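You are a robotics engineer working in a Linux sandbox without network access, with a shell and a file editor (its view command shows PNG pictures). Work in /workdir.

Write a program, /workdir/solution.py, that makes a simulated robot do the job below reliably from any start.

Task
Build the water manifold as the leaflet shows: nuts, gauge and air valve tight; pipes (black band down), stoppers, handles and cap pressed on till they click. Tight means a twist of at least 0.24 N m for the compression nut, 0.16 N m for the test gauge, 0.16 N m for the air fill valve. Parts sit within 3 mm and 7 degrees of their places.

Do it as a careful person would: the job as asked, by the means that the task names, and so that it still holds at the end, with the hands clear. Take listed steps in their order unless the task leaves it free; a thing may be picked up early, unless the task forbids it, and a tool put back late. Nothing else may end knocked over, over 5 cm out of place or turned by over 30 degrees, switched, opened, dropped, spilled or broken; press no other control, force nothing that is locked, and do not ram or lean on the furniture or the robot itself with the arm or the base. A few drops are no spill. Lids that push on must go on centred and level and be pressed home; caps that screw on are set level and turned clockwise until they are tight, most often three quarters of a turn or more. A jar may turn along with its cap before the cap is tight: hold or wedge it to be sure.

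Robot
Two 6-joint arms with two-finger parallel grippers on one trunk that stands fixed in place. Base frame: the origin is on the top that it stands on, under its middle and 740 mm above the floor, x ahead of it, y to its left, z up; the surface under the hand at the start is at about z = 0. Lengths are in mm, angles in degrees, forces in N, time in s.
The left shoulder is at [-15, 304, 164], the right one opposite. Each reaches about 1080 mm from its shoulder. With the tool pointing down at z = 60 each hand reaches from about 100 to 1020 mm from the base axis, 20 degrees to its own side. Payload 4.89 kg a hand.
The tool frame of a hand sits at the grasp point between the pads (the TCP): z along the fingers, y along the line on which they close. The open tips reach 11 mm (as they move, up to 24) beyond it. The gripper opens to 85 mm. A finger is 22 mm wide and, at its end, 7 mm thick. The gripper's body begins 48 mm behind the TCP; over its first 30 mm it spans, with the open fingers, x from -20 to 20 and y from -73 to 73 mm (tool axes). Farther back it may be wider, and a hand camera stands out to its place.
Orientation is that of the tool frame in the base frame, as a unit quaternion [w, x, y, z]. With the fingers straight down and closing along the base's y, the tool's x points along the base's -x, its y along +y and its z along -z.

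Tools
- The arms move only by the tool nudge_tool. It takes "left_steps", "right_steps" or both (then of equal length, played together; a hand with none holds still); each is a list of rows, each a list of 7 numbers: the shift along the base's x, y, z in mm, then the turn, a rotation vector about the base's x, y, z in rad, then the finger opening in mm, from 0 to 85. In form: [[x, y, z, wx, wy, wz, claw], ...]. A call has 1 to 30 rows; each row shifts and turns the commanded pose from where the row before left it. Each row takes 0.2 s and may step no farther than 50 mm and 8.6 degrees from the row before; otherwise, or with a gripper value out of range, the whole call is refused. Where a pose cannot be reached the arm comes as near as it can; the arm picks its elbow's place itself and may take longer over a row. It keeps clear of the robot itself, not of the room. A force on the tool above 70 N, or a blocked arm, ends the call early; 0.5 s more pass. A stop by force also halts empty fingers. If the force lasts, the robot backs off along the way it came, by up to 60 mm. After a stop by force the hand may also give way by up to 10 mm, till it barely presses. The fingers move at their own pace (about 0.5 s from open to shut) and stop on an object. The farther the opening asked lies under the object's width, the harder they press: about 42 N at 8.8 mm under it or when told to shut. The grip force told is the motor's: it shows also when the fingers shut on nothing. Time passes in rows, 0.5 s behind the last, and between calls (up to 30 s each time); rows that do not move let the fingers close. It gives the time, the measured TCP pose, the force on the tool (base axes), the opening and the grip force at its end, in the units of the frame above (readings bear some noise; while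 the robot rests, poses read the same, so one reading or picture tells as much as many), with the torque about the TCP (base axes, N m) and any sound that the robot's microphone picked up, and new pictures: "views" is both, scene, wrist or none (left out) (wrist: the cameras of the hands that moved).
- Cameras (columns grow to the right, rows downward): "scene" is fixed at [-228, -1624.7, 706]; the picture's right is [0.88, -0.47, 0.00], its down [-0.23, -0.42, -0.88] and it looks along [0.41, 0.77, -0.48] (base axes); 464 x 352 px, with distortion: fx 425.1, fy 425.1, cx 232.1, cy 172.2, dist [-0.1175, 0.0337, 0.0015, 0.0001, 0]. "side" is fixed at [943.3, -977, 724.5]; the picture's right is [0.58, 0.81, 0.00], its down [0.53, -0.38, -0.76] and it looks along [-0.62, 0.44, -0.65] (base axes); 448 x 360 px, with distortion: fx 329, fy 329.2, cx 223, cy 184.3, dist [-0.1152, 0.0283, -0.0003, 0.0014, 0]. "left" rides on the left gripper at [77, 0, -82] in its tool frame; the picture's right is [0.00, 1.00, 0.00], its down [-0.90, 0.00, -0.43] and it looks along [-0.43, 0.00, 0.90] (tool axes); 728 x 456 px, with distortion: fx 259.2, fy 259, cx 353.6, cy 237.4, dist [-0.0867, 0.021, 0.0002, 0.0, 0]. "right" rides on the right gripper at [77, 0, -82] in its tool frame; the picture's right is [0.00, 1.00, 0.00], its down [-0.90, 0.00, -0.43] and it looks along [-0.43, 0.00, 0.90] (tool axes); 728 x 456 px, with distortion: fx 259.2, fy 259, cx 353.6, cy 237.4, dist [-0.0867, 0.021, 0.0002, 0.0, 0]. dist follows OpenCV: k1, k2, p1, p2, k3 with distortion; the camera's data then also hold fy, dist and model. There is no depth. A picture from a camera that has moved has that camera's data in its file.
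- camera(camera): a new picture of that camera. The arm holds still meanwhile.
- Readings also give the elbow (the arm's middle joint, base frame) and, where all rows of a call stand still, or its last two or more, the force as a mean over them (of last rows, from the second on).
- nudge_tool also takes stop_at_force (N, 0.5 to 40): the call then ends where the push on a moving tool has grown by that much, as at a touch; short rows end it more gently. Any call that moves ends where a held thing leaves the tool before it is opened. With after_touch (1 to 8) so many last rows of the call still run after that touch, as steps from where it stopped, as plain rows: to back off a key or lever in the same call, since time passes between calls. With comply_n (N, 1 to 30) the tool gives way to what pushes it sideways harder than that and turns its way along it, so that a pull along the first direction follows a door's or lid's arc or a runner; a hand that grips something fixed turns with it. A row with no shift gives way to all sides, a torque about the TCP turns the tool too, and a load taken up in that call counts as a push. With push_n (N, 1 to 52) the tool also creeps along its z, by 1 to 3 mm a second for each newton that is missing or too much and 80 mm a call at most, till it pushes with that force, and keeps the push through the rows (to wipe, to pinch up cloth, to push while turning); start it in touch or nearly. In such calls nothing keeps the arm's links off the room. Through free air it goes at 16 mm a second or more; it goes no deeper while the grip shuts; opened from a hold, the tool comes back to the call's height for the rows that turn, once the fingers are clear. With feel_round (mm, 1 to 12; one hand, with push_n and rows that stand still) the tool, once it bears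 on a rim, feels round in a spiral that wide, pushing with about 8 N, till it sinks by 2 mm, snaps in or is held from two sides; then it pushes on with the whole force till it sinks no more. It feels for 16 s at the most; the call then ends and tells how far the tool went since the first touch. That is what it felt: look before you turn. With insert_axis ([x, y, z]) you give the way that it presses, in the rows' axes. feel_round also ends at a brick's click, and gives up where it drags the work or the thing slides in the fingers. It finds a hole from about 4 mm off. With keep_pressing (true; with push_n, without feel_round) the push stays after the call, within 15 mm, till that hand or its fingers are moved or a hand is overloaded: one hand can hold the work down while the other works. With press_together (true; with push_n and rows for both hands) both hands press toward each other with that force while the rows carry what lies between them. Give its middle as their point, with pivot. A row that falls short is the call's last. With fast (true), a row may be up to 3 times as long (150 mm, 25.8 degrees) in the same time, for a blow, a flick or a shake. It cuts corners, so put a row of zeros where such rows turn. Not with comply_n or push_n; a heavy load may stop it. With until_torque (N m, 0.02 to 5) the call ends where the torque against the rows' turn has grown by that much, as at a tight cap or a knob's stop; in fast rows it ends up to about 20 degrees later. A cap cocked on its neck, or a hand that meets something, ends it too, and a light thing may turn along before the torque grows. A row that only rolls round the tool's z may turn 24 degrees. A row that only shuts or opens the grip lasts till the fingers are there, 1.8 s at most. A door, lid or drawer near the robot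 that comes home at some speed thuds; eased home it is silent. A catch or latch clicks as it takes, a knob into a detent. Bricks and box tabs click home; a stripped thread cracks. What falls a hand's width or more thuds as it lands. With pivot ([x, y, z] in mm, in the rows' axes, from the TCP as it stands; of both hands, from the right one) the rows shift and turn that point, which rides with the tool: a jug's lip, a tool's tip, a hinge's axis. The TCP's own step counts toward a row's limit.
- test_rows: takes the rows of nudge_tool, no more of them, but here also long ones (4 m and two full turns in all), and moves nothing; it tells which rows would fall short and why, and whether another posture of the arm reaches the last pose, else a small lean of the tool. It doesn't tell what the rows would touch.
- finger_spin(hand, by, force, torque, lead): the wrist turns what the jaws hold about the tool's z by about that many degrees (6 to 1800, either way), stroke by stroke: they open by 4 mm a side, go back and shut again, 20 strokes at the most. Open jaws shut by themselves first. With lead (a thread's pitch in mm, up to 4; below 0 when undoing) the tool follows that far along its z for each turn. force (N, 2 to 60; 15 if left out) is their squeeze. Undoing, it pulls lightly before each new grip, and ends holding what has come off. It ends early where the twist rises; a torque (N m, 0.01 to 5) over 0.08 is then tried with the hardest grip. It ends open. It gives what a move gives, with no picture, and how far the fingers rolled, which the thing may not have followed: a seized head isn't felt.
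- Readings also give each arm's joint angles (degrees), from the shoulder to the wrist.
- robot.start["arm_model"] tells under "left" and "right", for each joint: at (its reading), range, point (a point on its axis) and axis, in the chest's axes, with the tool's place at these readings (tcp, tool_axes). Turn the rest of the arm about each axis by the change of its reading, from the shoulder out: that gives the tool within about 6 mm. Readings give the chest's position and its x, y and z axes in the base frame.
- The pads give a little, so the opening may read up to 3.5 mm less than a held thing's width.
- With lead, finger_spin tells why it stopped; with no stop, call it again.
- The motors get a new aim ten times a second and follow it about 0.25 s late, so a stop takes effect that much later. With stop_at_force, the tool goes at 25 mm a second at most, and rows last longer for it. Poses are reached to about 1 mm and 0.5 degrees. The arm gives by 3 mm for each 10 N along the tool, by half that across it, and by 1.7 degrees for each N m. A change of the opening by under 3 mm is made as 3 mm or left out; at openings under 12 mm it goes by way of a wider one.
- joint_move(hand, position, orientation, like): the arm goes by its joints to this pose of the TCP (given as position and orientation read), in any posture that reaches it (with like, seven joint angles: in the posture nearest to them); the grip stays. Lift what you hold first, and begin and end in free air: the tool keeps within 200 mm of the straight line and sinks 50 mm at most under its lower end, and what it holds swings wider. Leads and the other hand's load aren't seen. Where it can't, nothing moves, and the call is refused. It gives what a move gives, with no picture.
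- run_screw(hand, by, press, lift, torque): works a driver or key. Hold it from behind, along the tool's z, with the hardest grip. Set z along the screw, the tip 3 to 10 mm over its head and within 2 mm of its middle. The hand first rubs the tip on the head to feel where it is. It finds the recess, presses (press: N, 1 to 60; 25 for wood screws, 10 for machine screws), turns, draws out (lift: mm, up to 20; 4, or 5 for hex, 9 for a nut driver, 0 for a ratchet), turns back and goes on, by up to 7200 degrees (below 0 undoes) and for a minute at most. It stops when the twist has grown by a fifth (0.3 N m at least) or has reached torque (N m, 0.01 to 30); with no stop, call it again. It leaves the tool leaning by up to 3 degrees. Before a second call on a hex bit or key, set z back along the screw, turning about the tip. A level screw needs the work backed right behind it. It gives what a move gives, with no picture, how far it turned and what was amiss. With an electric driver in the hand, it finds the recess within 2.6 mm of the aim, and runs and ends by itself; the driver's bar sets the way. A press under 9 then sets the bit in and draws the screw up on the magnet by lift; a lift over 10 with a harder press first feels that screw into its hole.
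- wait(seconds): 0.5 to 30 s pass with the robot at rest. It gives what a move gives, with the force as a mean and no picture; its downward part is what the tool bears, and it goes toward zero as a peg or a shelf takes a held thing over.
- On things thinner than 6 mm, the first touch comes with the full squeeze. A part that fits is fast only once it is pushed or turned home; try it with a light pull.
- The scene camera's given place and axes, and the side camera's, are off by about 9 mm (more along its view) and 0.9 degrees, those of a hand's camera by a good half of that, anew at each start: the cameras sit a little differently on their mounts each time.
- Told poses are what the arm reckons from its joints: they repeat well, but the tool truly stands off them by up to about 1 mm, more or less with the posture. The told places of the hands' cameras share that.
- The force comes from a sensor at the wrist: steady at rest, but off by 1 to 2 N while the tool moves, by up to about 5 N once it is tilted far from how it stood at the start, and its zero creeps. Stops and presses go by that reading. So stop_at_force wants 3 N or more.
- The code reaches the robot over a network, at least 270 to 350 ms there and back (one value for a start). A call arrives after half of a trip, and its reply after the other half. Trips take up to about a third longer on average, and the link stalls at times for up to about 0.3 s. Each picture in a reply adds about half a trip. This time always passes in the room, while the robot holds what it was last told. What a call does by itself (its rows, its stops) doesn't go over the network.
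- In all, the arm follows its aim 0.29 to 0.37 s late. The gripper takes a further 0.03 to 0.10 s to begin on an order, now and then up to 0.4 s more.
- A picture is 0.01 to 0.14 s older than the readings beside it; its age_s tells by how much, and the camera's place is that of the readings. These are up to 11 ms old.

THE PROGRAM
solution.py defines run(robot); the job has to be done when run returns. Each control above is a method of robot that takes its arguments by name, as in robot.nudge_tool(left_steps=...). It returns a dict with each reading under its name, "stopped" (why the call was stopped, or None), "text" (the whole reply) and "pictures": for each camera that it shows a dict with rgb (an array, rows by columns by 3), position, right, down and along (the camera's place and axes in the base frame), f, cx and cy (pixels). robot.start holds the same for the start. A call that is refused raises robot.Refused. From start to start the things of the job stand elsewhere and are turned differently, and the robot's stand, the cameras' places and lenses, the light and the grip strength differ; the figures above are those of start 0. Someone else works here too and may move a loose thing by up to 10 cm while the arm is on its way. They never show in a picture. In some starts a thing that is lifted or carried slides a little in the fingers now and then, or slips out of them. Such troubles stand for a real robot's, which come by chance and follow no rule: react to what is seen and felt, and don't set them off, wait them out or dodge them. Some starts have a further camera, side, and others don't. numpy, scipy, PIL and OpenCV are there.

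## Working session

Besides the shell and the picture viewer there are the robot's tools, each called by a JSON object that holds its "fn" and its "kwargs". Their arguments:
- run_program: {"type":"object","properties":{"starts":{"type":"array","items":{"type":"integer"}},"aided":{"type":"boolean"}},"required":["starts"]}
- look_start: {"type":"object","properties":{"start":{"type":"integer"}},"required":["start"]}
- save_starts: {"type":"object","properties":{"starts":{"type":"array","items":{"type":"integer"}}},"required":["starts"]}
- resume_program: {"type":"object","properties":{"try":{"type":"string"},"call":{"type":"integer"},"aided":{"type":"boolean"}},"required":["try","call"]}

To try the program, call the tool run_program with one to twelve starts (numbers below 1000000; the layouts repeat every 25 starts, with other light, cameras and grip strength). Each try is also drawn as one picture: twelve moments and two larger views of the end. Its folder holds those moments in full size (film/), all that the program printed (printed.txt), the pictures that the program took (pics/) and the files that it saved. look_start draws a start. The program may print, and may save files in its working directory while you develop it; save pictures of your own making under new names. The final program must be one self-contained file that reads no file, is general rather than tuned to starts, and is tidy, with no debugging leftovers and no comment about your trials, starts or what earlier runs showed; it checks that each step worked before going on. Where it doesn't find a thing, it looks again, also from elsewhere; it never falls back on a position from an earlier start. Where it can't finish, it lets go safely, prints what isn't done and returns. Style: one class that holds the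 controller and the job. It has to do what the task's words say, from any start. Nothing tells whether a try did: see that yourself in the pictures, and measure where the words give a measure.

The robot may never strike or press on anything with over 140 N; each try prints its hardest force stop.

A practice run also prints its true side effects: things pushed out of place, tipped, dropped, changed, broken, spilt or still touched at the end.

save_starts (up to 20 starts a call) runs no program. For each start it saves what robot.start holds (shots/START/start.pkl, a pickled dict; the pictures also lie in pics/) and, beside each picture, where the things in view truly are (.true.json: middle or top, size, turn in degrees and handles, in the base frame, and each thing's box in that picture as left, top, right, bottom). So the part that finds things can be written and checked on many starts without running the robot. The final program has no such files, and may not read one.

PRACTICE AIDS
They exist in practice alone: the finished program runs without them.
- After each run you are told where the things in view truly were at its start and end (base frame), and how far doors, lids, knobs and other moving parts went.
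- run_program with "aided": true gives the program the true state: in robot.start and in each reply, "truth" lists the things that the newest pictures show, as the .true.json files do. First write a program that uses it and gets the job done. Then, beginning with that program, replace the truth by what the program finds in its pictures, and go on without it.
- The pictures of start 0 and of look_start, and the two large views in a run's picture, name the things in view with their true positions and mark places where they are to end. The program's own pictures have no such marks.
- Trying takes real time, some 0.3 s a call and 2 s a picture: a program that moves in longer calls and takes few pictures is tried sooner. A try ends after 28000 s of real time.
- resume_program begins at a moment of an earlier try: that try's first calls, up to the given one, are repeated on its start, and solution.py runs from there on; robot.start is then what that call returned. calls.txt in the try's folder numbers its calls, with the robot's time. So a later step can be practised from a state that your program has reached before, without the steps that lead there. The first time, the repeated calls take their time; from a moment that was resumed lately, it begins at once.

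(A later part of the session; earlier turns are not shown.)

{"fn": "run_program", "kwargs": {"starts": [228,229,230,231,232,233,235,236,238,239,240,242], "aided": true}}

```text
start 228: the program ran to its end; ended at 1061 s after 466 calls; force stops 0; side effects: pm gauge is still touched; picture: runs/013_start228/film.png
truly, at the start (base frame, mm): water manifold middle [220.0, -154.0, 42.0], turned -92.0 degrees; compression ring middle [173.0, -565.0, 5.0], turned -137.0 degrees; compression ring middle [262.0, -372.0, 5.0], turned -78.0 degrees; compression ring middle [409.0, -427.0, 5.0], turned 1.0 degrees; red pex pipe middle [323.0, 112.0, 53.0], turned -110.0 degrees; compression nut middle [37.0, -108.0, 11.0], turned -34.0 degrees; pipe stopper middle [168.0, 261.0, 11.0], turned 73.0 degrees; red valve handle middle [231.0, -523.0, 7.0], turned -168.0 degrees; white pex pipe middle [306.0, 65.0, 53.0], turned -110.0 degrees; compression nut middle [399.0, -184.0, 11.0], turned -97.0 degrees; pipe stopper middle [408.0, 50.0, 11.0], turned -65.0 degrees; white valve handle middle [335.0, -269.0, 7.0], turned 32.0 degrees; blue pex pipe middle [340.0, 159.0, 53.0], turned -110.0 degrees; compression nut middle [402.0, -316.0, 11.0], turned -88.0 degrees; pipe stopper middle [94.0, -170.0, 11.0], turned -7.0 degrees; blue valve handle middle [258.0, -426.0, 7.0], turned -80.0 degrees
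truly, at the end (base frame, mm): water manifold middle [217.0, -157.0, 42.0], turned -90.0 degrees; compression ring middle [230.0, -91.0, 73.0], turned -137.0 degrees; compression ring middle [229.0, -222.0, 73.0], turned -58.0 degrees; compression ring middle [230.0, -156.0, 73.0], turned 69.0 degrees; red pex pipe middle [230.0, -92.0, 113.0], turned -96.0 degrees; compression nut middle [37.0, -108.0, 11.0], turned -31.0 degrees; pipe stopper middle [229.0, -222.0, 158.0], turned 165.0 degrees; red valve handle middle [185.0, -91.0, 60.0], turned 90.0 degrees; white pex pipe middle [230.0, -157.0, 113.0], turned -96.0 degrees; compression nut middle [230.0, -157.0, 76.0], turned -64.0 degrees; pipe stopper middle [230.0, -92.0, 158.0], turned -165.0 degrees; white valve handle middle [185.0, -156.0, 60.0], turned 90.0 degrees; blue pex pipe middle [229.0, -222.0, 113.0], turned -91.0 degrees; compression nut middle [230.0, -92.0, 76.0], turned -15.0 degrees; pipe stopper middle [230.0, -157.0, 158.0], turned -16.0 degrees; blue valve handle middle [184.0, -221.0, 60.0], turned -90.0 degrees
calls 466 clock 1060.6 mounted 17 loose 1

start 229: the program ran to its end; ended at 2243 s after 912 calls; force stops 0; side effects: none; picture: runs/013_start229/film.png
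truly, at the start (base frame, mm): water manifold middle [304.0, -491.0, 42.0], turned -98.0 degrees; compression ring middle [427.0, -854.0, 5.0], turned 46.0 degrees; compression ring middle [192.0, -627.0, 5.0], turned 107.0 degrees; compression ring middle [168.0, -892.0, 5.0], turned 30.0 degrees; red pex pipe middle [273.0, -206.0, 53.0], turned -92.0 degrees; compression nut middle [148.0, -527.0, 11.0], turned -128.0 degrees; pipe stopper middle [467.0, -181.0, 11.0], turned 159.0 degrees; red valve handle middle [441.0, -774.0, 7.0], turned 108.0 degrees; white pex pipe middle [271.0, -256.0, 53.0], turned -92.0 degrees; compression nut middle [66.0, -739.0, 11.0], turned 135.0 degrees; pipe stopper middle [179.0, -366.0, 11.0], turned -64.0 degrees; white valve handle middle [246.0, -894.0, 7.0], turned 172.0 degrees; blue pex pipe middle [275.0, -156.0, 53.0], turned -92.0 degrees; compression nut middle [489.0, -707.0, 11.0], turned 101.0 degrees; pipe stopper middle [370.0, -102.0, 11.0], turned -39.0 degrees; blue valve handle middle [112.0, -616.0, 7.0], turned -129.0 degrees
truly, at the end (base frame, mm): water manifold middle [303.0, -491.0, 42.0], turned -98.0 degrees; compression ring middle [316.0, -493.0, 73.0], turned 131.0 degrees; compression ring middle [199.0, -624.0, 5.0], turned -25.0 degrees; compression ring middle [168.0, -892.0, 5.0], turned 30.0 degrees; red pex pipe middle [195.0, -444.0, 7.0], turned 50.0 degrees; compression nut middle [129.0, -518.0, 16.0], turned -119.0 degrees; pipe stopper middle [467.0, -181.0, 11.0], turned 159.0 degrees; red valve handle middle [281.0, -422.0, 60.0], turned -98.0 degrees; white pex pipe middle [316.0, -492.0, 113.0], turned -100.0 degrees; compression nut middle [66.0, -739.0, 11.0], turned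 135.0 degrees; pipe stopper middle [179.0, -366.0, 11.0], turned -64.0 degrees; white valve handle middle [271.0, -486.0, 60.0], turned 82.0 degrees; blue pex pipe middle [262.0, -609.0, 27.0], turned 44.0 degrees; compression nut middle [316.0, -492.0, 76.0], turned 131.0 degrees; pipe stopper middle [370.0, -102.0, 11.0], turned -39.0 degrees; blue valve handle middle [262.0, -550.0, 60.0], turned -99.0 degrees
calls 912 clock 2242.4 mounted 7 loose 9

start 230: the program ran to its end; ended at 864 s after 400 calls; force stops 24, the hardest at 108 N; side effects: pm base is still touched; pm handle1 is still touched; pm pipe0 is still touched; picture: runs/013_start230/film.png
truly, at the start (base frame, mm): water manifold middle [181.0, -186.0, 42.0], turned -171.0 degrees; compression ring middle [375.0, -666.0, 5.0], turned -130.0 degrees; compression ring middle [425.0, -547.0, 5.0], turned 95.0 degrees; compression ring middle [261.0, -456.0, 5.0], turned 35.0 degrees; red pex pipe middle [355.0, 8.0, 53.0], turned -80.0 degrees; compression nut middle [436.0, -310.0, 11.0], turned -40.0 degrees; pipe stopper middle [185.0, -11.0, 11.0], turned 38.0 degrees; red valve handle middle [235.0, -522.0, 7.0], turned -118.0 degrees; white pex pipe middle [364.0, -41.0, 53.0], turned -80.0 degrees; compression nut middle [178.0, -536.0, 11.0], turned 125.0 degrees; pipe stopper middle [452.0, -234.0, 11.0], turned 84.0 degrees; white valve handle middle [134.0, -331.0, 7.0], turned 14.0 degrees; blue pex pipe middle [347.0, 57.0, 53.0], turned -80.0 degrees; compression nut middle [332.0, -419.0, 11.0], turned 59.0 degrees; pipe stopper middle [414.0, 87.0, 11.0], turned 134.0 degrees; blue valve handle middle [372.0, -551.0, 7.0], turned -100.0 degrees
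truly, at the end (base frame, mm): water manifold middle [135.0, -23.0, 70.0], turned -158.0 degrees; compression ring middle [190.0, 16.0, 98.0], turned -120.0 degrees; compression ring middle [130.0, -8.0, 98.0], turned 102.0 degrees; compression ring middle [70.0, -33.0, 99.0], turned -167.0 degrees; red pex pipe middle [178.0, 44.0, 126.0], turned -120.0 degrees; compression nut middle [65.0, -23.0, 109.0], turned 59.0 degrees; pipe stopper middle [165.0, 75.0, 155.0], turned -161.0 degrees; red valve handle middle [235.0, -522.0, 7.0], turned -118.0 degrees; white pex pipe middle [118.0, 19.0, 126.0], turned -78.0 degrees; compression nut middle [189.0, 18.0, 102.0], turned 165.0 degrees; pipe stopper middle [275.0, 415.0, 10.0], turned -98.0 degrees; white valve handle middle [167.0, -46.0, 107.0], turned 43.0 degrees; blue pex pipe middle [58.0, -6.0, 126.0], turned -144.0 degrees; compression nut middle [128.0, -6.0, 102.0], turned 55.0 degrees; pipe stopper middle [105.0, 50.0, 156.0], turned 56.0 degrees; blue valve handle middle [372.0, -551.0, 7.0], turned -100.0 degrees
calls 400 clock 863.9 mounted 11 loose 5

start 231: the program ran to its end; ended at 1306 s after 598 calls; force stops 0; side effects: none; picture: runs/013_start231/film.png
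truly, at the start (base frame, mm): water manifold middle [284.0, -6.0, 42.0], turned -89.0 degrees; compression ring middle [418.0, -285.0, 5.0], turned 32.0 degrees; compression ring middle [398.0, -28.0, 5.0], turned -180.0 degrees; compression ring middle [142.0, -303.0, 5.0], turned 16.0 degrees; red pex pipe middle [335.0, 259.0, 53.0], turned -89.0 degrees; compression nut middle [400.0, -152.0, 11.0], turned -23.0 degrees; pipe stopper middle [447.0, 170.0, 11.0], turned -122.0 degrees; red valve handle middle [356.0, -300.0, 7.0], turned 93.0 degrees; white pex pipe middle [336.0, 209.0, 53.0], turned -89.0 degrees; compression nut middle [474.0, -414.0, 11.0], turned 0.0 degrees; pipe stopper middle [217.0, 387.0, 11.0], turned 14.0 degrees; white valve handle middle [157.0, 54.0, 7.0], turned -93.0 degrees; blue pex pipe middle [335.0, 309.0, 53.0], turned -89.0 degrees; compression nut middle [94.0, 26.0, 11.0], turned 40.0 degrees; pipe stopper middle [453.0, 6.0, 11.0], turned 16.0 degrees; blue valve handle middle [301.0, -341.0, 7.0], turned -165.0 degrees
truly, at the end (base frame, mm): water manifold middle [283.0, -6.0, 42.0], turned -89.0 degrees; compression ring middle [420.0, -168.0, 10.0], turned 39.0 degrees; compression ring middle [296.0, -5.0, 73.0], turned -163.0 degrees; compression ring middle [295.0, 60.0, 73.0], turned -75.0 degrees; red pex pipe middle [295.0, 59.0, 113.0], turned -74.0 degrees; compression nut middle [296.0, -6.0, 76.0], turned -23.0 degrees; pipe stopper middle [295.0, 59.0, 158.0], turned -175.0 degrees; red valve handle middle [250.0, 59.0, 60.0], turned 91.0 degrees; white pex pipe middle [296.0, -6.0, 113.0], turned -99.0 degrees; compression nut middle [295.0, 59.0, 76.0], turned 2.0 degrees; pipe stopper middle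 [297.0, -71.0, 158.0], turned 168.0 degrees; white valve handle middle [215.0, -20.0, 7.0], turned 94.0 degrees; blue pex pipe middle [297.0, -71.0, 113.0], turned -60.0 degrees; compression nut middle [297.0, -71.0, 70.0], turned 115.0 degrees; pipe stopper middle [296.0, -6.0, 158.0], turned -155.0 degrees; blue valve handle middle [252.0, -71.0, 60.0], turned 91.0 degrees
calls 598 clock 1305.5 mounted 15 loose 1

start 232: the program ran to its end; ended at 1035 s after 413 calls; force stops 0; side effects: pm gauge is still touched; picture: runs/013_start232/film.png
truly, at the start (base frame, mm): water manifold middle [192.0, -198.0, 42.0], turned -177.0 degrees; compression ring middle [267.0, -481.0, 5.0], turned 88.0 degrees; compression ring middle [184.0, -372.0, 5.0], turned 106.0 degrees; compression ring middle [218.0, -543.0, 5.0], turned -173.0 degrees; red pex pipe middle [399.0, 119.0, 53.0], turned -74.0 degrees; compression nut middle [241.0, -600.0, 11.0], turned -164.0 degrees; pipe stopper middle [208.0, 40.0, 11.0], turned -162.0 degrees; red valve handle middle [387.0, -477.0, 7.0], turned -150.0 degrees; white pex pipe middle [413.0, 71.0, 53.0], turned -74.0 degrees; compression nut middle [337.0, -396.0, 11.0], turned -47.0 degrees; pipe stopper middle [273.0, 54.0, 11.0], turned -155.0 degrees; white valve handle middle [246.0, -432.0, 7.0], turned -172.0 degrees; blue pex pipe middle [385.0, 167.0, 53.0], turned -74.0 degrees; compression nut middle [443.0, -303.0, 11.0], turned -46.0 degrees; pipe stopper middle [156.0, 146.0, 11.0], turned -11.0 degrees; blue valve handle middle [454.0, -166.0, 7.0], turned 34.0 degrees
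truly, at the end (base frame, mm): water manifold middle [194.0, -195.0, 42.0], turned -176.0 degrees; compression ring middle [194.0, -208.0, 73.0], turned 101.0 degrees; compression ring middle [130.0, -211.0, 72.0], turned 168.0 degrees; compression ring middle [260.0, -203.0, 73.0], turned -102.0 degrees; red pex pipe middle [260.0, -203.0, 113.0], turned -146.0 degrees; compression nut middle [130.0, -212.0, 70.0], turned -32.0 degrees; pipe stopper middle [130.0, -212.0, 158.0], turned -51.0 degrees; red valve handle middle [256.0, -158.0, 60.0], turned 4.0 degrees; white pex pipe middle [195.0, -207.0, 113.0], turned -85.0 degrees; compression nut middle [260.0, -203.0, 76.0], turned -41.0 degrees; pipe stopper middle [195.0, -207.0, 158.0], turned 169.0 degrees; white valve handle middle [192.0, -162.0, 60.0], turned 4.0 degrees; blue pex pipe middle [130.0, -212.0, 113.0], turned 170.0 degrees; compression nut middle [195.0, -207.0, 76.0], turned 4.0 degrees; pipe stopper middle [260.0, -203.0, 158.0], turned 179.0 degrees; blue valve handle middle [127.0, -167.0, 60.0], turned 3.0 degrees
calls 413 clock 1034.4 mounted 18 loose 0

start 233: the program ran to its end; ended at 1918 s after 800 calls; force stops 3, the hardest at 78 N; side effects: none; picture: runs/013_start233/film.png
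truly, at the start (base frame, mm): water manifold middle [198.0, -184.0, 42.0], turned -176.0 degrees; compression ring middle [248.0, -511.0, 5.0], turned 111.0 degrees; compression ring middle [403.0, -390.0, 5.0], turned 34.0 degrees; compression ring middle [273.0, -586.0, 5.0], turned -11.0 degrees; red pex pipe middle [358.0, 40.0, 53.0], turned -76.0 degrees; compression nut middle [386.0, -311.0, 11.0], turned 70.0 degrees; pipe stopper middle [469.0, -114.0, 11.0], turned 26.0 degrees; red valve handle middle [169.0, -290.0, 7.0], turned -160.0 degrees; white pex pipe middle [370.0, -9.0, 53.0], turned -76.0 degrees; compression nut middle [424.0, -560.0, 11.0], turned -99.0 degrees; pipe stopper middle [272.0, 169.0, 11.0], turned -151.0 degrees; white valve handle middle [194.0, -377.0, 7.0], turned 176.0 degrees; blue pex pipe middle [346.0, 88.0, 53.0], turned -76.0 degrees; compression nut middle [161.0, -502.0, 11.0], turned 5.0 degrees; pipe stopper middle [450.0, 125.0, 11.0], turned 63.0 degrees; blue valve handle middle [313.0, -566.0, 7.0], turned 87.0 degrees
truly, at the end (base frame, mm): 
calls 800 clock 1917.8 mounted 12 loose 2

start 235: the program ran to its end; ended at 1196 s after 539 calls; force stops 0; side effects: none; picture: runs/013_start235/film.png
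truly, at the start (base frame, mm): water manifold middle [285.0, -86.0, 42.0], turned -92.0 degrees; compression ring middle [497.0, -363.0, 5.0], turned -76.0 degrees; compression ring middle [194.0, -493.0, 5.0], turned -135.0 degrees; compression ring middle [448.0, -248.0, 5.0], turned 57.0 degrees; red pex pipe middle [449.0, 198.0, 53.0], turned -102.0 degrees; compression nut middle [72.0, -160.0, 11.0], turned 133.0 degrees; pipe stopper middle [240.0, 271.0, 11.0], turned 136.0 degrees; red valve handle middle [455.0, -364.0, 7.0], turned -96.0 degrees; white pex pipe middle [438.0, 149.0, 53.0], turned -102.0 degrees; compression nut middle [261.0, -461.0, 11.0], turned 144.0 degrees; pipe stopper middle [377.0, -146.0, 11.0], turned -79.0 degrees; white valve handle middle [395.0, -359.0, 7.0], turned -133.0 degrees; blue pex pipe middle [459.0, 247.0, 53.0], turned -102.0 degrees; compression nut middle [399.0, -245.0, 11.0], turned 79.0 degrees; pipe stopper middle [275.0, 220.0, 11.0], turned -117.0 degrees; blue valve handle middle [165.0, -74.0, 7.0], turned -20.0 degrees
truly, at the end (base frame, mm): water manifold middle [283.0, -89.0, 42.0], turned -93.0 degrees; compression ring middle [359.0, -53.0, 5.0], turned -56.0 degrees; compression ring middle [298.0, -26.0, 73.0], turned -137.0 degrees; compression ring middle [295.0, -90.0, 73.0], turned 83.0 degrees; red pex pipe middle [299.0, -25.0, 113.0], turned -134.0 degrees; compression nut middle [299.0, -25.0, 76.0], turned 135.0 degrees; pipe stopper middle [440.0, 182.0, 19.0], turned -143.0 degrees; red valve handle middle [368.0, -10.0, 7.0], turned 34.0 degrees; white pex pipe middle [295.0, -90.0, 113.0], turned -66.0 degrees; compression nut middle [390.0, -331.0, 16.0], turned 169.0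 degrees; pipe stopper middle [299.0, -25.0, 158.0], turned -172.0 degrees; white valve handle middle [399.0, -361.0, 7.0], turned -144.0 degrees; blue pex pipe middle [291.0, -155.0, 113.0], turned -167.0 degrees; compression nut middle [295.0, -90.0, 76.0], turned 86.0 degrees; pipe stopper middle [295.0, -90.0, 158.0], turned 161.0 degrees; blue valve handle middle [246.0, -152.0, 60.0], turned 87.0 degrees
calls 539 clock 1195.9 mounted 13 loose 1

start 236: the program ran to its end; ended at 1064 s after 497 calls; force stops 0; side effects: none; picture: runs/013_start236/film.png
truly, at the start (base frame, mm): water manifold middle [276.0, -88.0, 42.0], turned -95.0 degrees; compression ring middle [553.0, -382.0, 5.0], turned -97.0 degrees; compression ring middle [159.0, -134.0, 5.0], turned -129.0 degrees; compression ring middle [464.0, -176.0, 5.0], turned 152.0 degrees; red pex pipe middle [380.0, 190.0, 53.0], turned -90.0 degrees; compression nut middle [425.0, -5.0, 11.0], turned -7.0 degrees; pipe stopper middle [276.0, 254.0, 11.0], turned 178.0 degrees; red valve handle middle [500.0, -450.0, 7.0], turned 63.0 degrees; white pex pipe middle [380.0, 140.0, 53.0], turned -90.0 degrees; compression nut middle [240.0, -424.0, 11.0], turned -164.0 degrees; pipe stopper middle [440.0, 253.0, 11.0], turned -97.0 degrees; white valve handle middle [467.0, -112.0, 7.0], turned -96.0 degrees; blue pex pipe middle [380.0, 240.0, 53.0], turned -90.0 degrees; compression nut middle [256.0, -366.0, 11.0], turned -25.0 degrees; pipe stopper middle [169.0, 275.0, 11.0], turned -114.0 degrees; blue valve handle middle [334.0, -333.0, 7.0], turned 80.0 degrees
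truly, at the end (base frame, mm): water manifold middle [276.0, -88.0, 42.0], turned -95.0 degrees; compression ring middle [282.0, -154.0, 73.0], turned -92.0 degrees; compression ring middle [157.0, -134.0, 5.0], turned -121.0 degrees; compression ring middle [287.0, -88.0, 73.0], turned -170.0 degrees; red pex pipe middle [369.0, -1.0, 29.0], turned 104.0 degrees; compression nut middle [423.0, 14.0, 11.0], turned -6.0 degrees; pipe stopper middle [463.0, 64.0, 11.0], turned -41.0 degrees; red valve handle middle [249.0, -20.0, 60.0], turned 85.0 degrees; white pex pipe middle [288.0, -89.0, 113.0], turned -80.0 degrees; compression nut middle [282.0, -154.0, 76.0], turned -122.0 degrees; pipe stopper middle [282.0, -154.0, 158.0], turned 150.0 degrees; white valve handle middle [243.0, -85.0, 60.0], turned -95.0 degrees; blue pex pipe middle [282.0, -154.0, 113.0], turned 177.0 degrees; compression nut middle [289.0, -89.0, 88.0], turned 54.0 degrees; pipe stopper middle [288.0, -89.0, 158.0], turned -25.0 degrees; blue valve handle middle [237.0, -150.0, 60.0], turned 85.0 degrees
calls 497 clock 1064.0 mounted 12 loose 3

start 238: the program ran to its end; ended at 1329 s after 524 calls; force stops 0; side effects: none; picture: runs/013_start238/film.png
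truly, at the start (base frame, mm): water manifold middle [230.0, -33.0, 42.0], turned -84.0 degrees; compression ring middle [121.0, -264.0, 5.0], turned 101.0 degrees; compression ring middle [270.0, -465.0, 5.0], turned -20.0 degrees; compression ring middle [164.0, -400.0, 5.0], turned -14.0 degrees; red pex pipe middle [275.0, 243.0, 53.0], turned -82.0 degrees; compression nut middle [116.0, -158.0, 11.0], turned -22.0 degrees; pipe stopper middle [83.0, 106.0, 11.0], turned -3.0 degrees; red valve handle middle [21.0, -162.0, 7.0], turned -42.0 degrees; white pex pipe middle [282.0, 194.0, 53.0], turned -82.0 degrees; compression nut middle [251.0, -348.0, 11.0], turned -17.0 degrees; pipe stopper middle [287.0, 360.0, 11.0], turned 44.0 degrees; white valve handle middle [379.0, -102.0, 7.0], turned 20.0 degrees; blue pex pipe middle [269.0, 293.0, 53.0], turned -82.0 degrees; compression nut middle [174.0, -303.0, 11.0], turned 43.0 degrees; pipe stopper middle [408.0, 86.0, 11.0], turned 33.0 degrees; blue valve handle middle [351.0, -388.0, 7.0], turned 4.0 degrees
truly, at the end (base frame, mm): water manifold middle [229.0, -35.0, 42.0], turned -84.0 degrees; compression ring middle [447.0, 168.0, 5.0], turned -81.0 degrees; red pex pipe middle [234.0, 31.0, 113.0], turned -121.0 degrees; compression nut middle [241.0, -33.0, 76.0], turned 3.0 degrees; pipe stopper middle [234.0, 31.0, 158.0], turned -170.0 degrees; red valve handle middle [190.0, 27.0, 60.0], turned -84.0 degrees; white pex pipe middle [241.0, -33.0, 113.0], turned -95.0 degrees; compression nut middle [234.0, 31.0, 70.0], turned 134.0 degrees; pipe stopper middle [241.0, -33.0, 158.0], turned -56.0 degrees; white valve handle middle [196.0, -38.0, 60.0], turned 95.0 degrees; blue pex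 pipe middle [248.0, -98.0, 113.0], turned -44.0 degrees; compression nut middle [248.0, -98.0, 76.0], turned 142.0 degrees; pipe stopper middle [451.0, 34.0, 13.0], turned -17.0 degrees; blue valve handle middle [203.0, -103.0, 60.0], turned -84.0 degrees; test gauge middle [255.0, -168.0, 81.0], turned 26.0 degrees; air fill valve middle [228.0, 96.0, 80.0], turned 157.0 degrees
calls 524 clock 1328.5 mounted 16 loose 0

start 239: the program ran to its end; ended at 854 s after 369 calls; force stops 0; side effects: none; picture: runs/013_start239/film.png
truly, at the start (base frame, mm): water manifold middle [321.0, -81.0, 42.0], turned -87.0 degrees; compression ring middle [425.0, -359.0, 5.0], turned 81.0 degrees; compression ring middle [159.0, -235.0, 5.0], turned -131.0 degrees; compression ring middle [136.0, -290.0, 5.0], turned 168.0 degrees; red pex pipe middle [389.0, 211.0, 53.0], turned -97.0 degrees; compression nut middle [470.0, -470.0, 11.0], turned -179.0 degrees; pipe stopper middle [262.0, 226.0, 11.0], turned -35.0 degrees; red valve handle middle [363.0, -363.0, 7.0], turned 22.0 degrees; white pex pipe middle [383.0, 161.0, 53.0], turned -97.0 degrees; compression nut middle [436.0, -187.0, 11.0], turned -117.0 degrees; pipe stopper middle [418.0, 18.0, 11.0], turned -90.0 degrees; white valve handle middle [274.0, -505.0, 7.0], turned 5.0 degrees; blue pex pipe middle [396.0, 260.0, 53.0], turned -97.0 degrees; compression nut middle [281.0, -414.0, 11.0], turned -84.0 degrees; pipe stopper middle [397.0, 323.0, 11.0], turned 172.0 degrees; blue valve handle middle [453.0, -265.0, 7.0], turned -38.0 degrees
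truly, at the end (base frame, mm): 
calls 369 clock 853.8 mounted 9 loose 8

start 240: the program ran to its end; ended at 2585 s after 1013 calls; force stops 0; side effects: none; picture: runs/013_start240/film.png
truly, at the start (base frame, mm): water manifold middle [181.0, -208.0, 42.0], turned -8.0 degrees; compression ring middle [442.0, -365.0, 5.0], turned 59.0 degrees; compression ring middle [331.0, -465.0, 5.0], turned 120.0 degrees; compression ring middle [429.0, -633.0, 5.0], turned 90.0 degrees; red pex pipe middle [349.0, 108.0, 53.0], turned -120.0 degrees; compression nut middle [220.0, -440.0, 11.0], turned -112.0 degrees; pipe stopper middle [203.0, 159.0, 11.0], turned -27.0 degrees; red valve handle middle [223.0, -538.0, 7.0], turned -80.0 degrees; white pex pipe middle [324.0, 64.0, 53.0], turned -120.0 degrees; compression nut middle [386.0, -411.0, 11.0], turned 41.0 degrees; pipe stopper middle [136.0, -68.0, 11.0], turned 130.0 degrees; white valve handle middle [154.0, -545.0, 7.0], turned 131.0 degrees; blue pex pipe middle [374.0, 151.0, 53.0], turned -120.0 degrees; compression nut middle [281.0, -406.0, 11.0], turned -58.0 degrees; pipe stopper middle [471.0, 119.0, 11.0], turned 131.0 degrees; blue valve handle middle [296.0, -519.0, 7.0], turned -124.0 degrees
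truly, at the end (base frame, mm): water manifold middle [180.0, -207.0, 42.0], turned -8.0 degrees; compression ring middle [358.0, -54.0, 5.0], turned 115.0 degrees; compression ring middle [118.0, -186.0, 72.0], turned 134.0 degrees; compression ring middle [246.0, -204.0, 73.0], turned -130.0 degrees; red pex pipe middle [118.0, -186.0, 113.0], turned -165.0 degrees; compression nut middle [220.0, -440.0, 11.0], turned -112.0 degrees; pipe stopper middle [243.0, -173.0, 34.0], turned -27.0 degrees; red valve handle middle [111.0, -230.0, 60.0], turned 172.0 degrees; white pex pipe middle [149.0, -87.0, 7.0], turned 85.0 degrees; compression nut middle [118.0, -186.0, 70.0], turned -173.0 degrees; pipe stopper middle [246.0, -204.0, 158.0], turned 11.0 degrees; white valve handle middle [157.0, -128.0, 7.0], turned 146.0 degrees; blue pex pipe middle [246.0, -204.0, 113.0], turned -176.0 degrees; compression nut middle [246.0, -204.0, 76.0], turned -54.0 degrees; pipe stopper middle [118.0, -186.0, 158.0], turned 165.0 degrees; blue valve handle middle [240.0, -248.0, 60.0], turned -8.0 degrees
calls 1013 clock 2585.3 mounted 12 loose 3

start 242: the program ran to its end; ended at 1238 s after 535 calls; force stops 0; side effects: none; picture: runs/013_start242/film.png
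truly, at the start (base frame, mm): water manifold middle [277.0, -90.0, 42.0], turned -90.0 degrees; compression ring middle [456.0, -128.0, 5.0], turned 20.0 degrees; compression ring middle [356.0, -527.0, 5.0], turned -162.0 degrees; compression ring middle [295.0, -334.0, 5.0], turned -114.0 degrees; red pex pipe middle [302.0, 242.0, 53.0], turned -94.0 degrees; compression nut middle [136.0, -156.0, 11.0], turned 141.0 degrees; pipe stopper middle [224.0, 338.0, 11.0], turned 85.0 degrees; red valve handle middle [116.0, -275.0, 7.0], turned -32.0 degrees; white pex pipe middle [299.0, 192.0, 53.0], turned -94.0 degrees; compression nut middle [324.0, -427.0, 11.0], turned -2.0 degrees; pipe stopper middle [362.0, -78.0, 11.0], turned -123.0 degrees; white valve handle middle [423.0, -480.0, 7.0], turned 151.0 degrees; blue pex pipe middle [306.0, 292.0, 53.0], turned -94.0 degrees; compression nut middle [208.0, -419.0, 11.0], turned 119.0 degrees; pipe stopper middle [393.0, 290.0, 11.0], turned 33.0 degrees; blue valve handle middle [223.0, -503.0, 7.0], turned -20.0 degrees
truly, at the end (base frame, mm): water manifold middle [278.0, -87.0, 42.0], turned -89.0 degrees; compression ring middle [292.0, -152.0, 73.0], turned -153.0 degrees; compression ring middle [289.0, -22.0, 73.0], turned -115.0 degrees; red pex pipe middle [289.0, -21.0, 113.0], turned -134.0 degrees; compression nut middle [290.0, -86.0, 70.0], turned -116.0 degrees; red valve handle middle [244.0, -22.0, 60.0], turned 90.0 degrees; white pex pipe middle [290.0, -86.0, 113.0], turned -107.0 degrees; compression nut middle [289.0, -21.0, 76.0], turned -1.0 degrees; pipe stopper middle [289.0, -21.0, 158.0], turned -88.0 degrees; white valve handle middle [245.0, -87.0, 60.0], turned 91.0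 degrees; blue pex pipe middle [292.0, -151.0, 113.0], turned -174.0 degrees; compression nut middle [292.0, -151.0, 76.0], turned 122.0 degrees; pipe stopper middle [290.0, -86.0, 158.0], turned -73.0 degrees; blue valve handle middle [247.0, -152.0, 60.0], turned -89.0 degrees; test gauge middle [293.0, -221.0, 81.0], turned -148.0 degrees
calls 535 clock 1238.0 mounted 17 loose 0
```

```bash
cd /workdir && sed -n 420,716p src/p1.py
```

```text
    stiffness, quality = 1 / np.square(spread), 0.0
    for width in widths:
        matches, weights = [], []
        for view in views:
            frame = place(values, view)
            points, directions = visible_edges(model, apply(inv(frame), view.eye[:3, 3]), step)
            pixels = project(view, apply(frame, points))
            seen = sample(view, view.mat, pixels, 6)[1]
            if seen.sum() < 5:
                continue
            points, pixels = points[seen], pixels[seen]
            normals = (project(view, apply(frame, points + 0.1 * directions[seen])) - pixels)[:, ::-1] * [1, -1]
            normals /= norm(normals, axis=1, keepdims=True) + 1e-9
            offsets, clearness = nearest_edges(view, pixels, normals, width)
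            matches.append((view, points, normals, pixels + normals * offsets[:, None]))
            weights.append(clearness)
        if not matches:
            return values, 0.0

        def misses(trial):
            return np.concatenate([np.sum((project(view, apply(place(trial, view), points)) - found) * normals, 1)
                                   for view, points, normals, found in matches])

        weights, miss, change = np.concatenate(weights), misses(values), np.zeros(len(values))
        slopes = np.array([misses(values + unit / 100) - miss for unit in np.eye(len(values))]).T * 100
        for _ in range(5):
            trust = weights / (1 + ((miss + slopes @ change) / (0.3 * width)) ** 2)
            change = -np.linalg.solve(slopes.T @ (slopes * trust[:, None]) + np.diag(stiffness),
                                      slopes.T @ (trust * miss) + stiffness * values)
        values = values + change
        quality = np.mean(weights * (abs(miss + slopes @ change) < 0.8))
    return values, quality


def slid(frame, values, centre=None):
    """A pose shifted by x and y, turned by an angle about centre, and perhaps raised."""
    centre = frame[:3, 3] if centre is None else centre
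    return shifted(spun(frame, centre, values[2:3])[0], [values[0], values[1], sum(values[3:])])


def fit_on_table(views, model, frame, spread, widths, step, centre=None):
    values, quality = fit(views, model, lambda trial, view: slid(frame, trial, centre), spread, widths, step)
    return slid(frame, values[:3], centre), quality


def tone_of(tones):
    """The name of the mean colour of pixels, given by their hue and light beside the mat's."""
    warm, cool, light = tones.mean(0) - [0.12, 0.17, 0]
    if np.hypot(warm, cool) < 0.17:
        return "white" if light > -0.05 else "black"
    return ("blue", "brass", "copper", "red", "blue")[np.searchsorted([-140, -65, -28, 55], heading([warm, cool]))]


def recognise(view, blob, unknown, corner):
    """The part that fits a patch of the picture best, or None.

    blob and unknown are masks of a window with its top left at corner."""
    window = np.s_[corner[1]:corner[1] + blob.shape[0], corner[0]:corner[0] + blob.shape[1]]
    tone = tone_of(view.tone[window][blob & ~view.mat[window]])
    centre = np.argwhere(blob).mean(0)[::-1] + corner

    def overlap(kind, frame):
        drawn = silhouette(view, KINDS[kind].model.solids, frame, corner, blob.shape)
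        shown = drawn & ~unknown
        if shown.sum() <= 0.7 * drawn.sum():
            return 0.0, centre
        return (shown & blob).sum() / (shown | blob).sum(), np.argwhere(shown).mean(0)[::-1] + corner

    guesses = []
    for kind, spec in KINDS.items():
        for rest in rests(kind) if tone in spec.tones else ():
            if (kind, rest, tone) == ("gauge", "inverted", "white"):
                continue
            level = spec.side if rest == "lying" else spec.height / 2
            spot = on_level(view, centre, level)
            for yaw in range(0, 360, 15) if rest == "lying" or kind == "handle" else (0,):
                frame = resting(kind, rest, *spot[:2], yaw)
                share, drawn_centre = overlap(kind, frame)
                if share < 0.2:
                    break
                frame = shifted(frame, spot - on_level(view, drawn_centre, level))
                guesses.append((overlap(kind, frame)[0] + 0.04 * (rest == rests(kind)[0]), kind, frame))
    guesses.sort(key=lambda guess: -guess[0])
    tried, fits = [], [(0.0, None)]
    for share, kind, frame in guesses:
        if share < max(0.6, guesses[0][0] - 0.15) or len(tried) == 5:
            break
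        if any(kind == other and np.trace(frame[:3, :3].T @ turned) > 2.6 for other, turned in tried):
            continue
        tried.append((kind, frame[:3, :3]))
        part = make_part(kind, tone, frame)
        part.range = norm(middle(part) - view.eye[:3, 3])
        part.pose, quality = fit_on_table([view], KINDS[kind].model, frame, (3, 3, 10),
                                          (3, 2, 1.5, 1.2), part.range / 250, middle(part))
        share = overlap(kind, part.pose)[0]
        part.score = share + 0.5 * quality
        if share > 0.66 and quality > 0.3 and part.score > 0.93:
            fits.append((part.score + part.range / 2500 * (rest_of(frame) == rests(kind)[0]), part))
    return max(fits, key=lambda found: found[0])[1]


def find_parts(view, unknown, around):
    """The parts that lie on the mat outside the unknown area, within reach of around."""
    count, labels, stats, centres = cv2.connectedComponentsWithStats((~view.mat & ~unknown).astype(np.uint8))
    parts = []
    for label in range(1, count):
        left, top, width, height, area = stats[label]
        spot = on_level(view, centres[label], 10)
        distance = norm(spot - view.eye[:3, 3])
        pixel = distance / view.lens[0, 0]
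        cut = min(left, top, view.size[1] - left - width, view.size[0] - top - height) < 2
        if cut or distance > 620 or norm(spot[:2] - around[:2]) > 640 or not 70 < area * pixel ** 2 < 12000:
            continue
        pad = max(width, height) // 3 + 4
        corner = np.maximum([left - pad, top - pad], 0)
        window = np.s_[corner[1]:top + height + pad, corner[0]:left + width + pad]
        blob = binary_fill_holes(labels[window] == label)
        runs_on = (unknown & ~view.mat)[window][grown(blob, 1) & ~blob].mean() > 0.15
        part = not runs_on and recognise(view, blob, unknown[window], corner)
        if part:
            parts.append(part)
    return parts


# ---------------------------------------------------------------- the table from above

CELL = 5.0
TABLE = np.stack(np.meshgrid(np.arange(-250, 900, CELL), np.arange(-1300, 1000, CELL), [0.0],
                             indexing="ij"), -1)[:, :, 0]


def from_above(view, layer, height=0.0):
    """A layer of the picture as a map of the table at a height, and where it is seen."""
    points = TABLE + height * UP
    values, seen = sample(view, layer, project(view, points))
    seen &= norm(points - view.eye[:3, 3], axis=2) < 900
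    return values & seen, seen


def best_matches(layer, rectangles, yaws, count):
    """(score, pose) where a pattern of (x0, x1, y0, y1, weight) rectangles agrees with a map."""
    offsets = np.stack(np.meshgrid(*[np.arange(-48, 49) * CELL] * 2, indexing="ij"), -1)
    scores, matches = [], []
    for yaw in yaws:
        x, y = np.moveaxis(offsets @ turn("z", yaw)[:2, :2], -1, 0)
        pattern = sum(weight * ((x >= x0) & (x <= x1) & (y >= y0) & (y <= y1))
                      for x0, x1, y0, y1, weight in rectangles).astype(np.float32)
        scores.append(cv2.filter2D(layer.astype(np.float32), -1, pattern / abs(pattern).sum(),
                                   borderType=cv2.BORDER_CONSTANT))
    scores = np.array(scores)
    for _ in range(count):
        k, i, j = np.unravel_index(scores.argmax(), scores.shape)
        matches.append((scores[k, i, j], pose(TABLE[i, j], yaws[k])))
        scores[:, max(i - 4, 0):i + 5, max(j - 4, 0):j + 5] = -1
    return matches


def bare_share(view, solids, frame):
    """How much of the place where these solids should be seen shows the bare mat."""
    inner = ~grown(~silhouette(view, solids, frame), 1) & ~view.fingers
    return (inner & view.mat).sum() / max(inner.sum(), 30)


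def find_board(views, model, taken=False):
    """(quality, pose) of the best fit of a model on a wooden board, off the part of the map that is taken."""
    (x0, y0, _), (x1, y1, _) = model.solids[0].min(0), model.solids[0].max(0)
    votes = 0
    for view in views:
        wood = from_above(view, ~view.mat & (view.tone[..., 1] < 0.08), 15)[0]
        votes = votes + 1.0 * wood - from_above(view, view.mat, 15)[0]
    pattern = [(x0 - 20, x1 + 20, y0 - 20, y1 + 20, -1.5), (x0, x1, y0, y1, 2.5)]
    fits = [(0.0, None)]
    for score, frame in best_matches(np.where(taken, 0, np.sign(votes)), pattern, range(0, 180, 5), 4):
        shown = [sample(view, view.mat, project(view, apply(frame, model.skins[0])))[1].mean() for view in views]
        guesses = spun(frame, apply(frame, [(x0 + x1) / 2, (y0 + y1) / 2, 0]), (0, 180))
        for k in np.argsort(shown)[-3:]:
            for guess in guesses if score > 0.45 and shown[k] > 0.7 else ():
                found, quality = fit_on_table([views[k]], model, guess, (8, 8, 4, 4), (8, 6, 4, 3, 2, 1.5), 5)
                fits.append((quality - 2 * bare_share(views[k], model.solids[:1], found), found))
    return max(fits, key=lambda found: found[0])


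def settle(view, model, frame):
    """(quality, pose) of the best fit of a model that is within about 15 mm of frame."""
    fits = [fit_on_table([view], model, shifted(frame, [x, y, 0]), (6, 6, 3, 4), (8, 6, 4, 3, 2, 1.5), 6)[::-1]
            for x in (-10, 0, 10) for y in (-10, 0, 10)]
    return max(fits, key=lambda found: found[0])


def find_easel(bare, seen, behind):
    """(score, pose) of the foot of the easel that stands behind a place, facing the robot."""
    near = (abs(TABLE[..., 1] - behind[1]) < 420) & (TABLE[..., 0] > behind[0] + 100)
    pattern = [(-25, 60, -240, 240, -1), (0, 60, -210, 210, 1), (0, 30, -210, 210, 1)]
    return best_matches((seen - 2.0 * bare) * near, pattern, np.arange(-24, 25, 1.5), 1)[0]


# ---------------------------------------------------------------- the arms

JOINT_RANGE = np.array([[-165, -90, 12, -60, 15, -170], [165, 107, 157, 222, 165, 170]])


def arm_geometry(start, name):
    """Link lengths from the robot's arm model; the left arm is the right one mirrored."""
    model, chest = start["arm_model"][name], np.array(start["chest position"])
    points, axes = np.array(model["point"]) + chest, np.array(model["axis"])
    side = np.sign(-points[0, 1])
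    lateral = axes[1] * side
    return Record(name=name, base=points[0], mirror=np.array([1, side, 1]),
                  upper=norm(np.cross(points[3] - points[1], lateral)),
                  fore=norm(np.cross(points[4] - points[3], lateral)),
                  offset=(points[5] - points[0]) @ lateral,
                  wrist=(points[5] - points[6]) @ axes[5] * side,
                  hand=(model["tcp"] + chest - points[5]) @ np.array(model["tool_axes"])[2])


def dot(a, b):
    return np.sum(a * b, -1)


def joints_for(arm, tools):
    """The six joint angles for each tool pose, with the elbow up; NaN where there are none."""
    x, z = tools[..., :3, 0] * arm.mirror, tools[..., :3, 2] * arm.mirror
    wrist = (tools[..., :3, 3] - arm.base) * arm.mirror - arm.hand * z
    with np.errstate(invalid="ignore", divide="ignore"):
        pan = np.arctan2(wrist[..., 1], wrist[..., 0]) - np.arcsin(arm.offset / norm(wrist[..., :2], axis=-1))
        outward = np.stack([np.cos(pan), np.sin(pan), 0 * pan], -1)
        lateral = np.cross(UP, outward)
        link = np.cross(z, lateral)
        link /= norm(link, axis=-1, keepdims=True)
        out, rise = dot(wrist - arm.wrist * link, outward), wrist[..., 2] - arm.wrist * link[..., 2]
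        elbow = np.arccos((out ** 2 + rise ** 2 - arm.upper ** 2 - arm.fore ** 2) / (2 * arm.upper * arm.fore))
        lift = np.arctan2(out, rise) - np.arctan2(arm.fore * np.sin(elbow), arm.upper + arm.fore * np.cos(elbow))
        return np.degrees(np.stack([pan, lift, elbow, lift + elbow + np.arctan2(link[..., 2], dot(link, outward)),
                                    np.arccos(dot(z, lateral)),
                                    np.arctan2(dot(np.cross(x, link), z), -dot(link, x))], -1))


def posture(arm, joints):
    """Tool poses for rows of joint angles, with the links as (from, to, radius) capsules."""
    pan, lift, elbow, bend, swing, roll = np.radians(joints).T[..., None]
    outward = np.hstack([np.cos(pan), np.sin(pan), 0 * pan])
    lateral = np.cross(UP, outward)

    def way(angle):
        return outward * np.sin(angle) + UP * np.cos(angle)

    link = way(lift + elbow - bend + np.pi / 2)
    z = lateral * np.cos(swing) + np.cross(lateral, link) * np.sin(swing)
    x = (-link * np.cos(roll) - np.cross(z, link) * np.sin(roll)) * arm.mirror
    crook = arm.upper * way(lift)
    end = crook + arm.fore * way(lift + elbow)
    knob = end + arm.offset * lateral
    wrist = knob + arm.wrist * link
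    links = [(0 * lateral, 150 * lateral, 62), (138 * lateral, crook + 138 * lateral, 50),
             (crook + 150 * lateral, crook, 58), (crook + 7 * lateral, end + 7 * lateral, 42),
             (end - 15 * lateral, knob, 46), (knob - 25 * link, wrist, 46), (wrist - 25 * z, wrist + 70 * z, 46)]
    tools = np.tile(np.eye(4), (len(joints), 1, 1))
    tools[:, :3] = np.stack([x, np.cross(z * arm.mirror, x), z * arm.mirror,
                             arm.base + (wrist + arm.hand * z) * arm.mirror], -1)
    return tools, [(arm.base + a * arm.mirror, arm.base + b * arm.mirror, radius) for a, b, radius in links]


def beads(links):
    """Spheres along capsules: centres for each posture, and radii."""
    centres, radii = [], []
    for a, b, radius in links:
        for share in np.linspace(0, 1, int(norm(b[0] - a[0]) / 30) + 2):
            centres.append(a + share * (b - a))
            radii.append(radius)
    return np.stack(centres, 1), np.array(radii)


def capsule_distance(centres, radii, a, b, radius):
    """For each posture, the least distance of its spheres from a capsule."""
    a, along = np.reshape(a, (-1, 1, 3)), np.reshape(np.subtract(b, a), (-1, 1, 3))
    share = np.clip(dot(centres - a, along) / dot(along, along), 0, 1)
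    return (norm(centres - a - share[..., None] * along, axis=-1) - radii).min(1) - radius


FAR = 30.0


def block_distance(centres, radii, blocks):
    """For each posture, the least distance of its spheres from the blocks, up to FAR."""
    least = np.full(len(centres), FAR)
    low, high = (centres - radii[:, None]).min(1) - FAR, (centres + radii[:, None]).max(1) + FAR
    for item in blocks:
        centre = item.frame[:3, 3]
        near = np.flatnonzero(((low < centre + item.extent) & (high > centre - item.extent)).all(1))
        posture_of, sphere = np.nonzero(centres[near, :, 2] - radii < centre[2] + item.extent[2] + FAR)
        if len(sphere):
            beyond = abs((centres[near[posture_of], sphere] - centre) @ item.frame[:3, :3]) - item.half
            side = norm(beyond[:, :2].clip(0), axis=1) + beyond[:, :2].max(1).clip(None, 0) - item.rounding
            top = beyond[:, 2]
            distance = np.hypot(side.clip(0), top.clip(0)) + np.maximum(side, top).clip(None, 0)
            np.minimum.at(least, near[posture_of], distance - radii[sphere])
    return least
```

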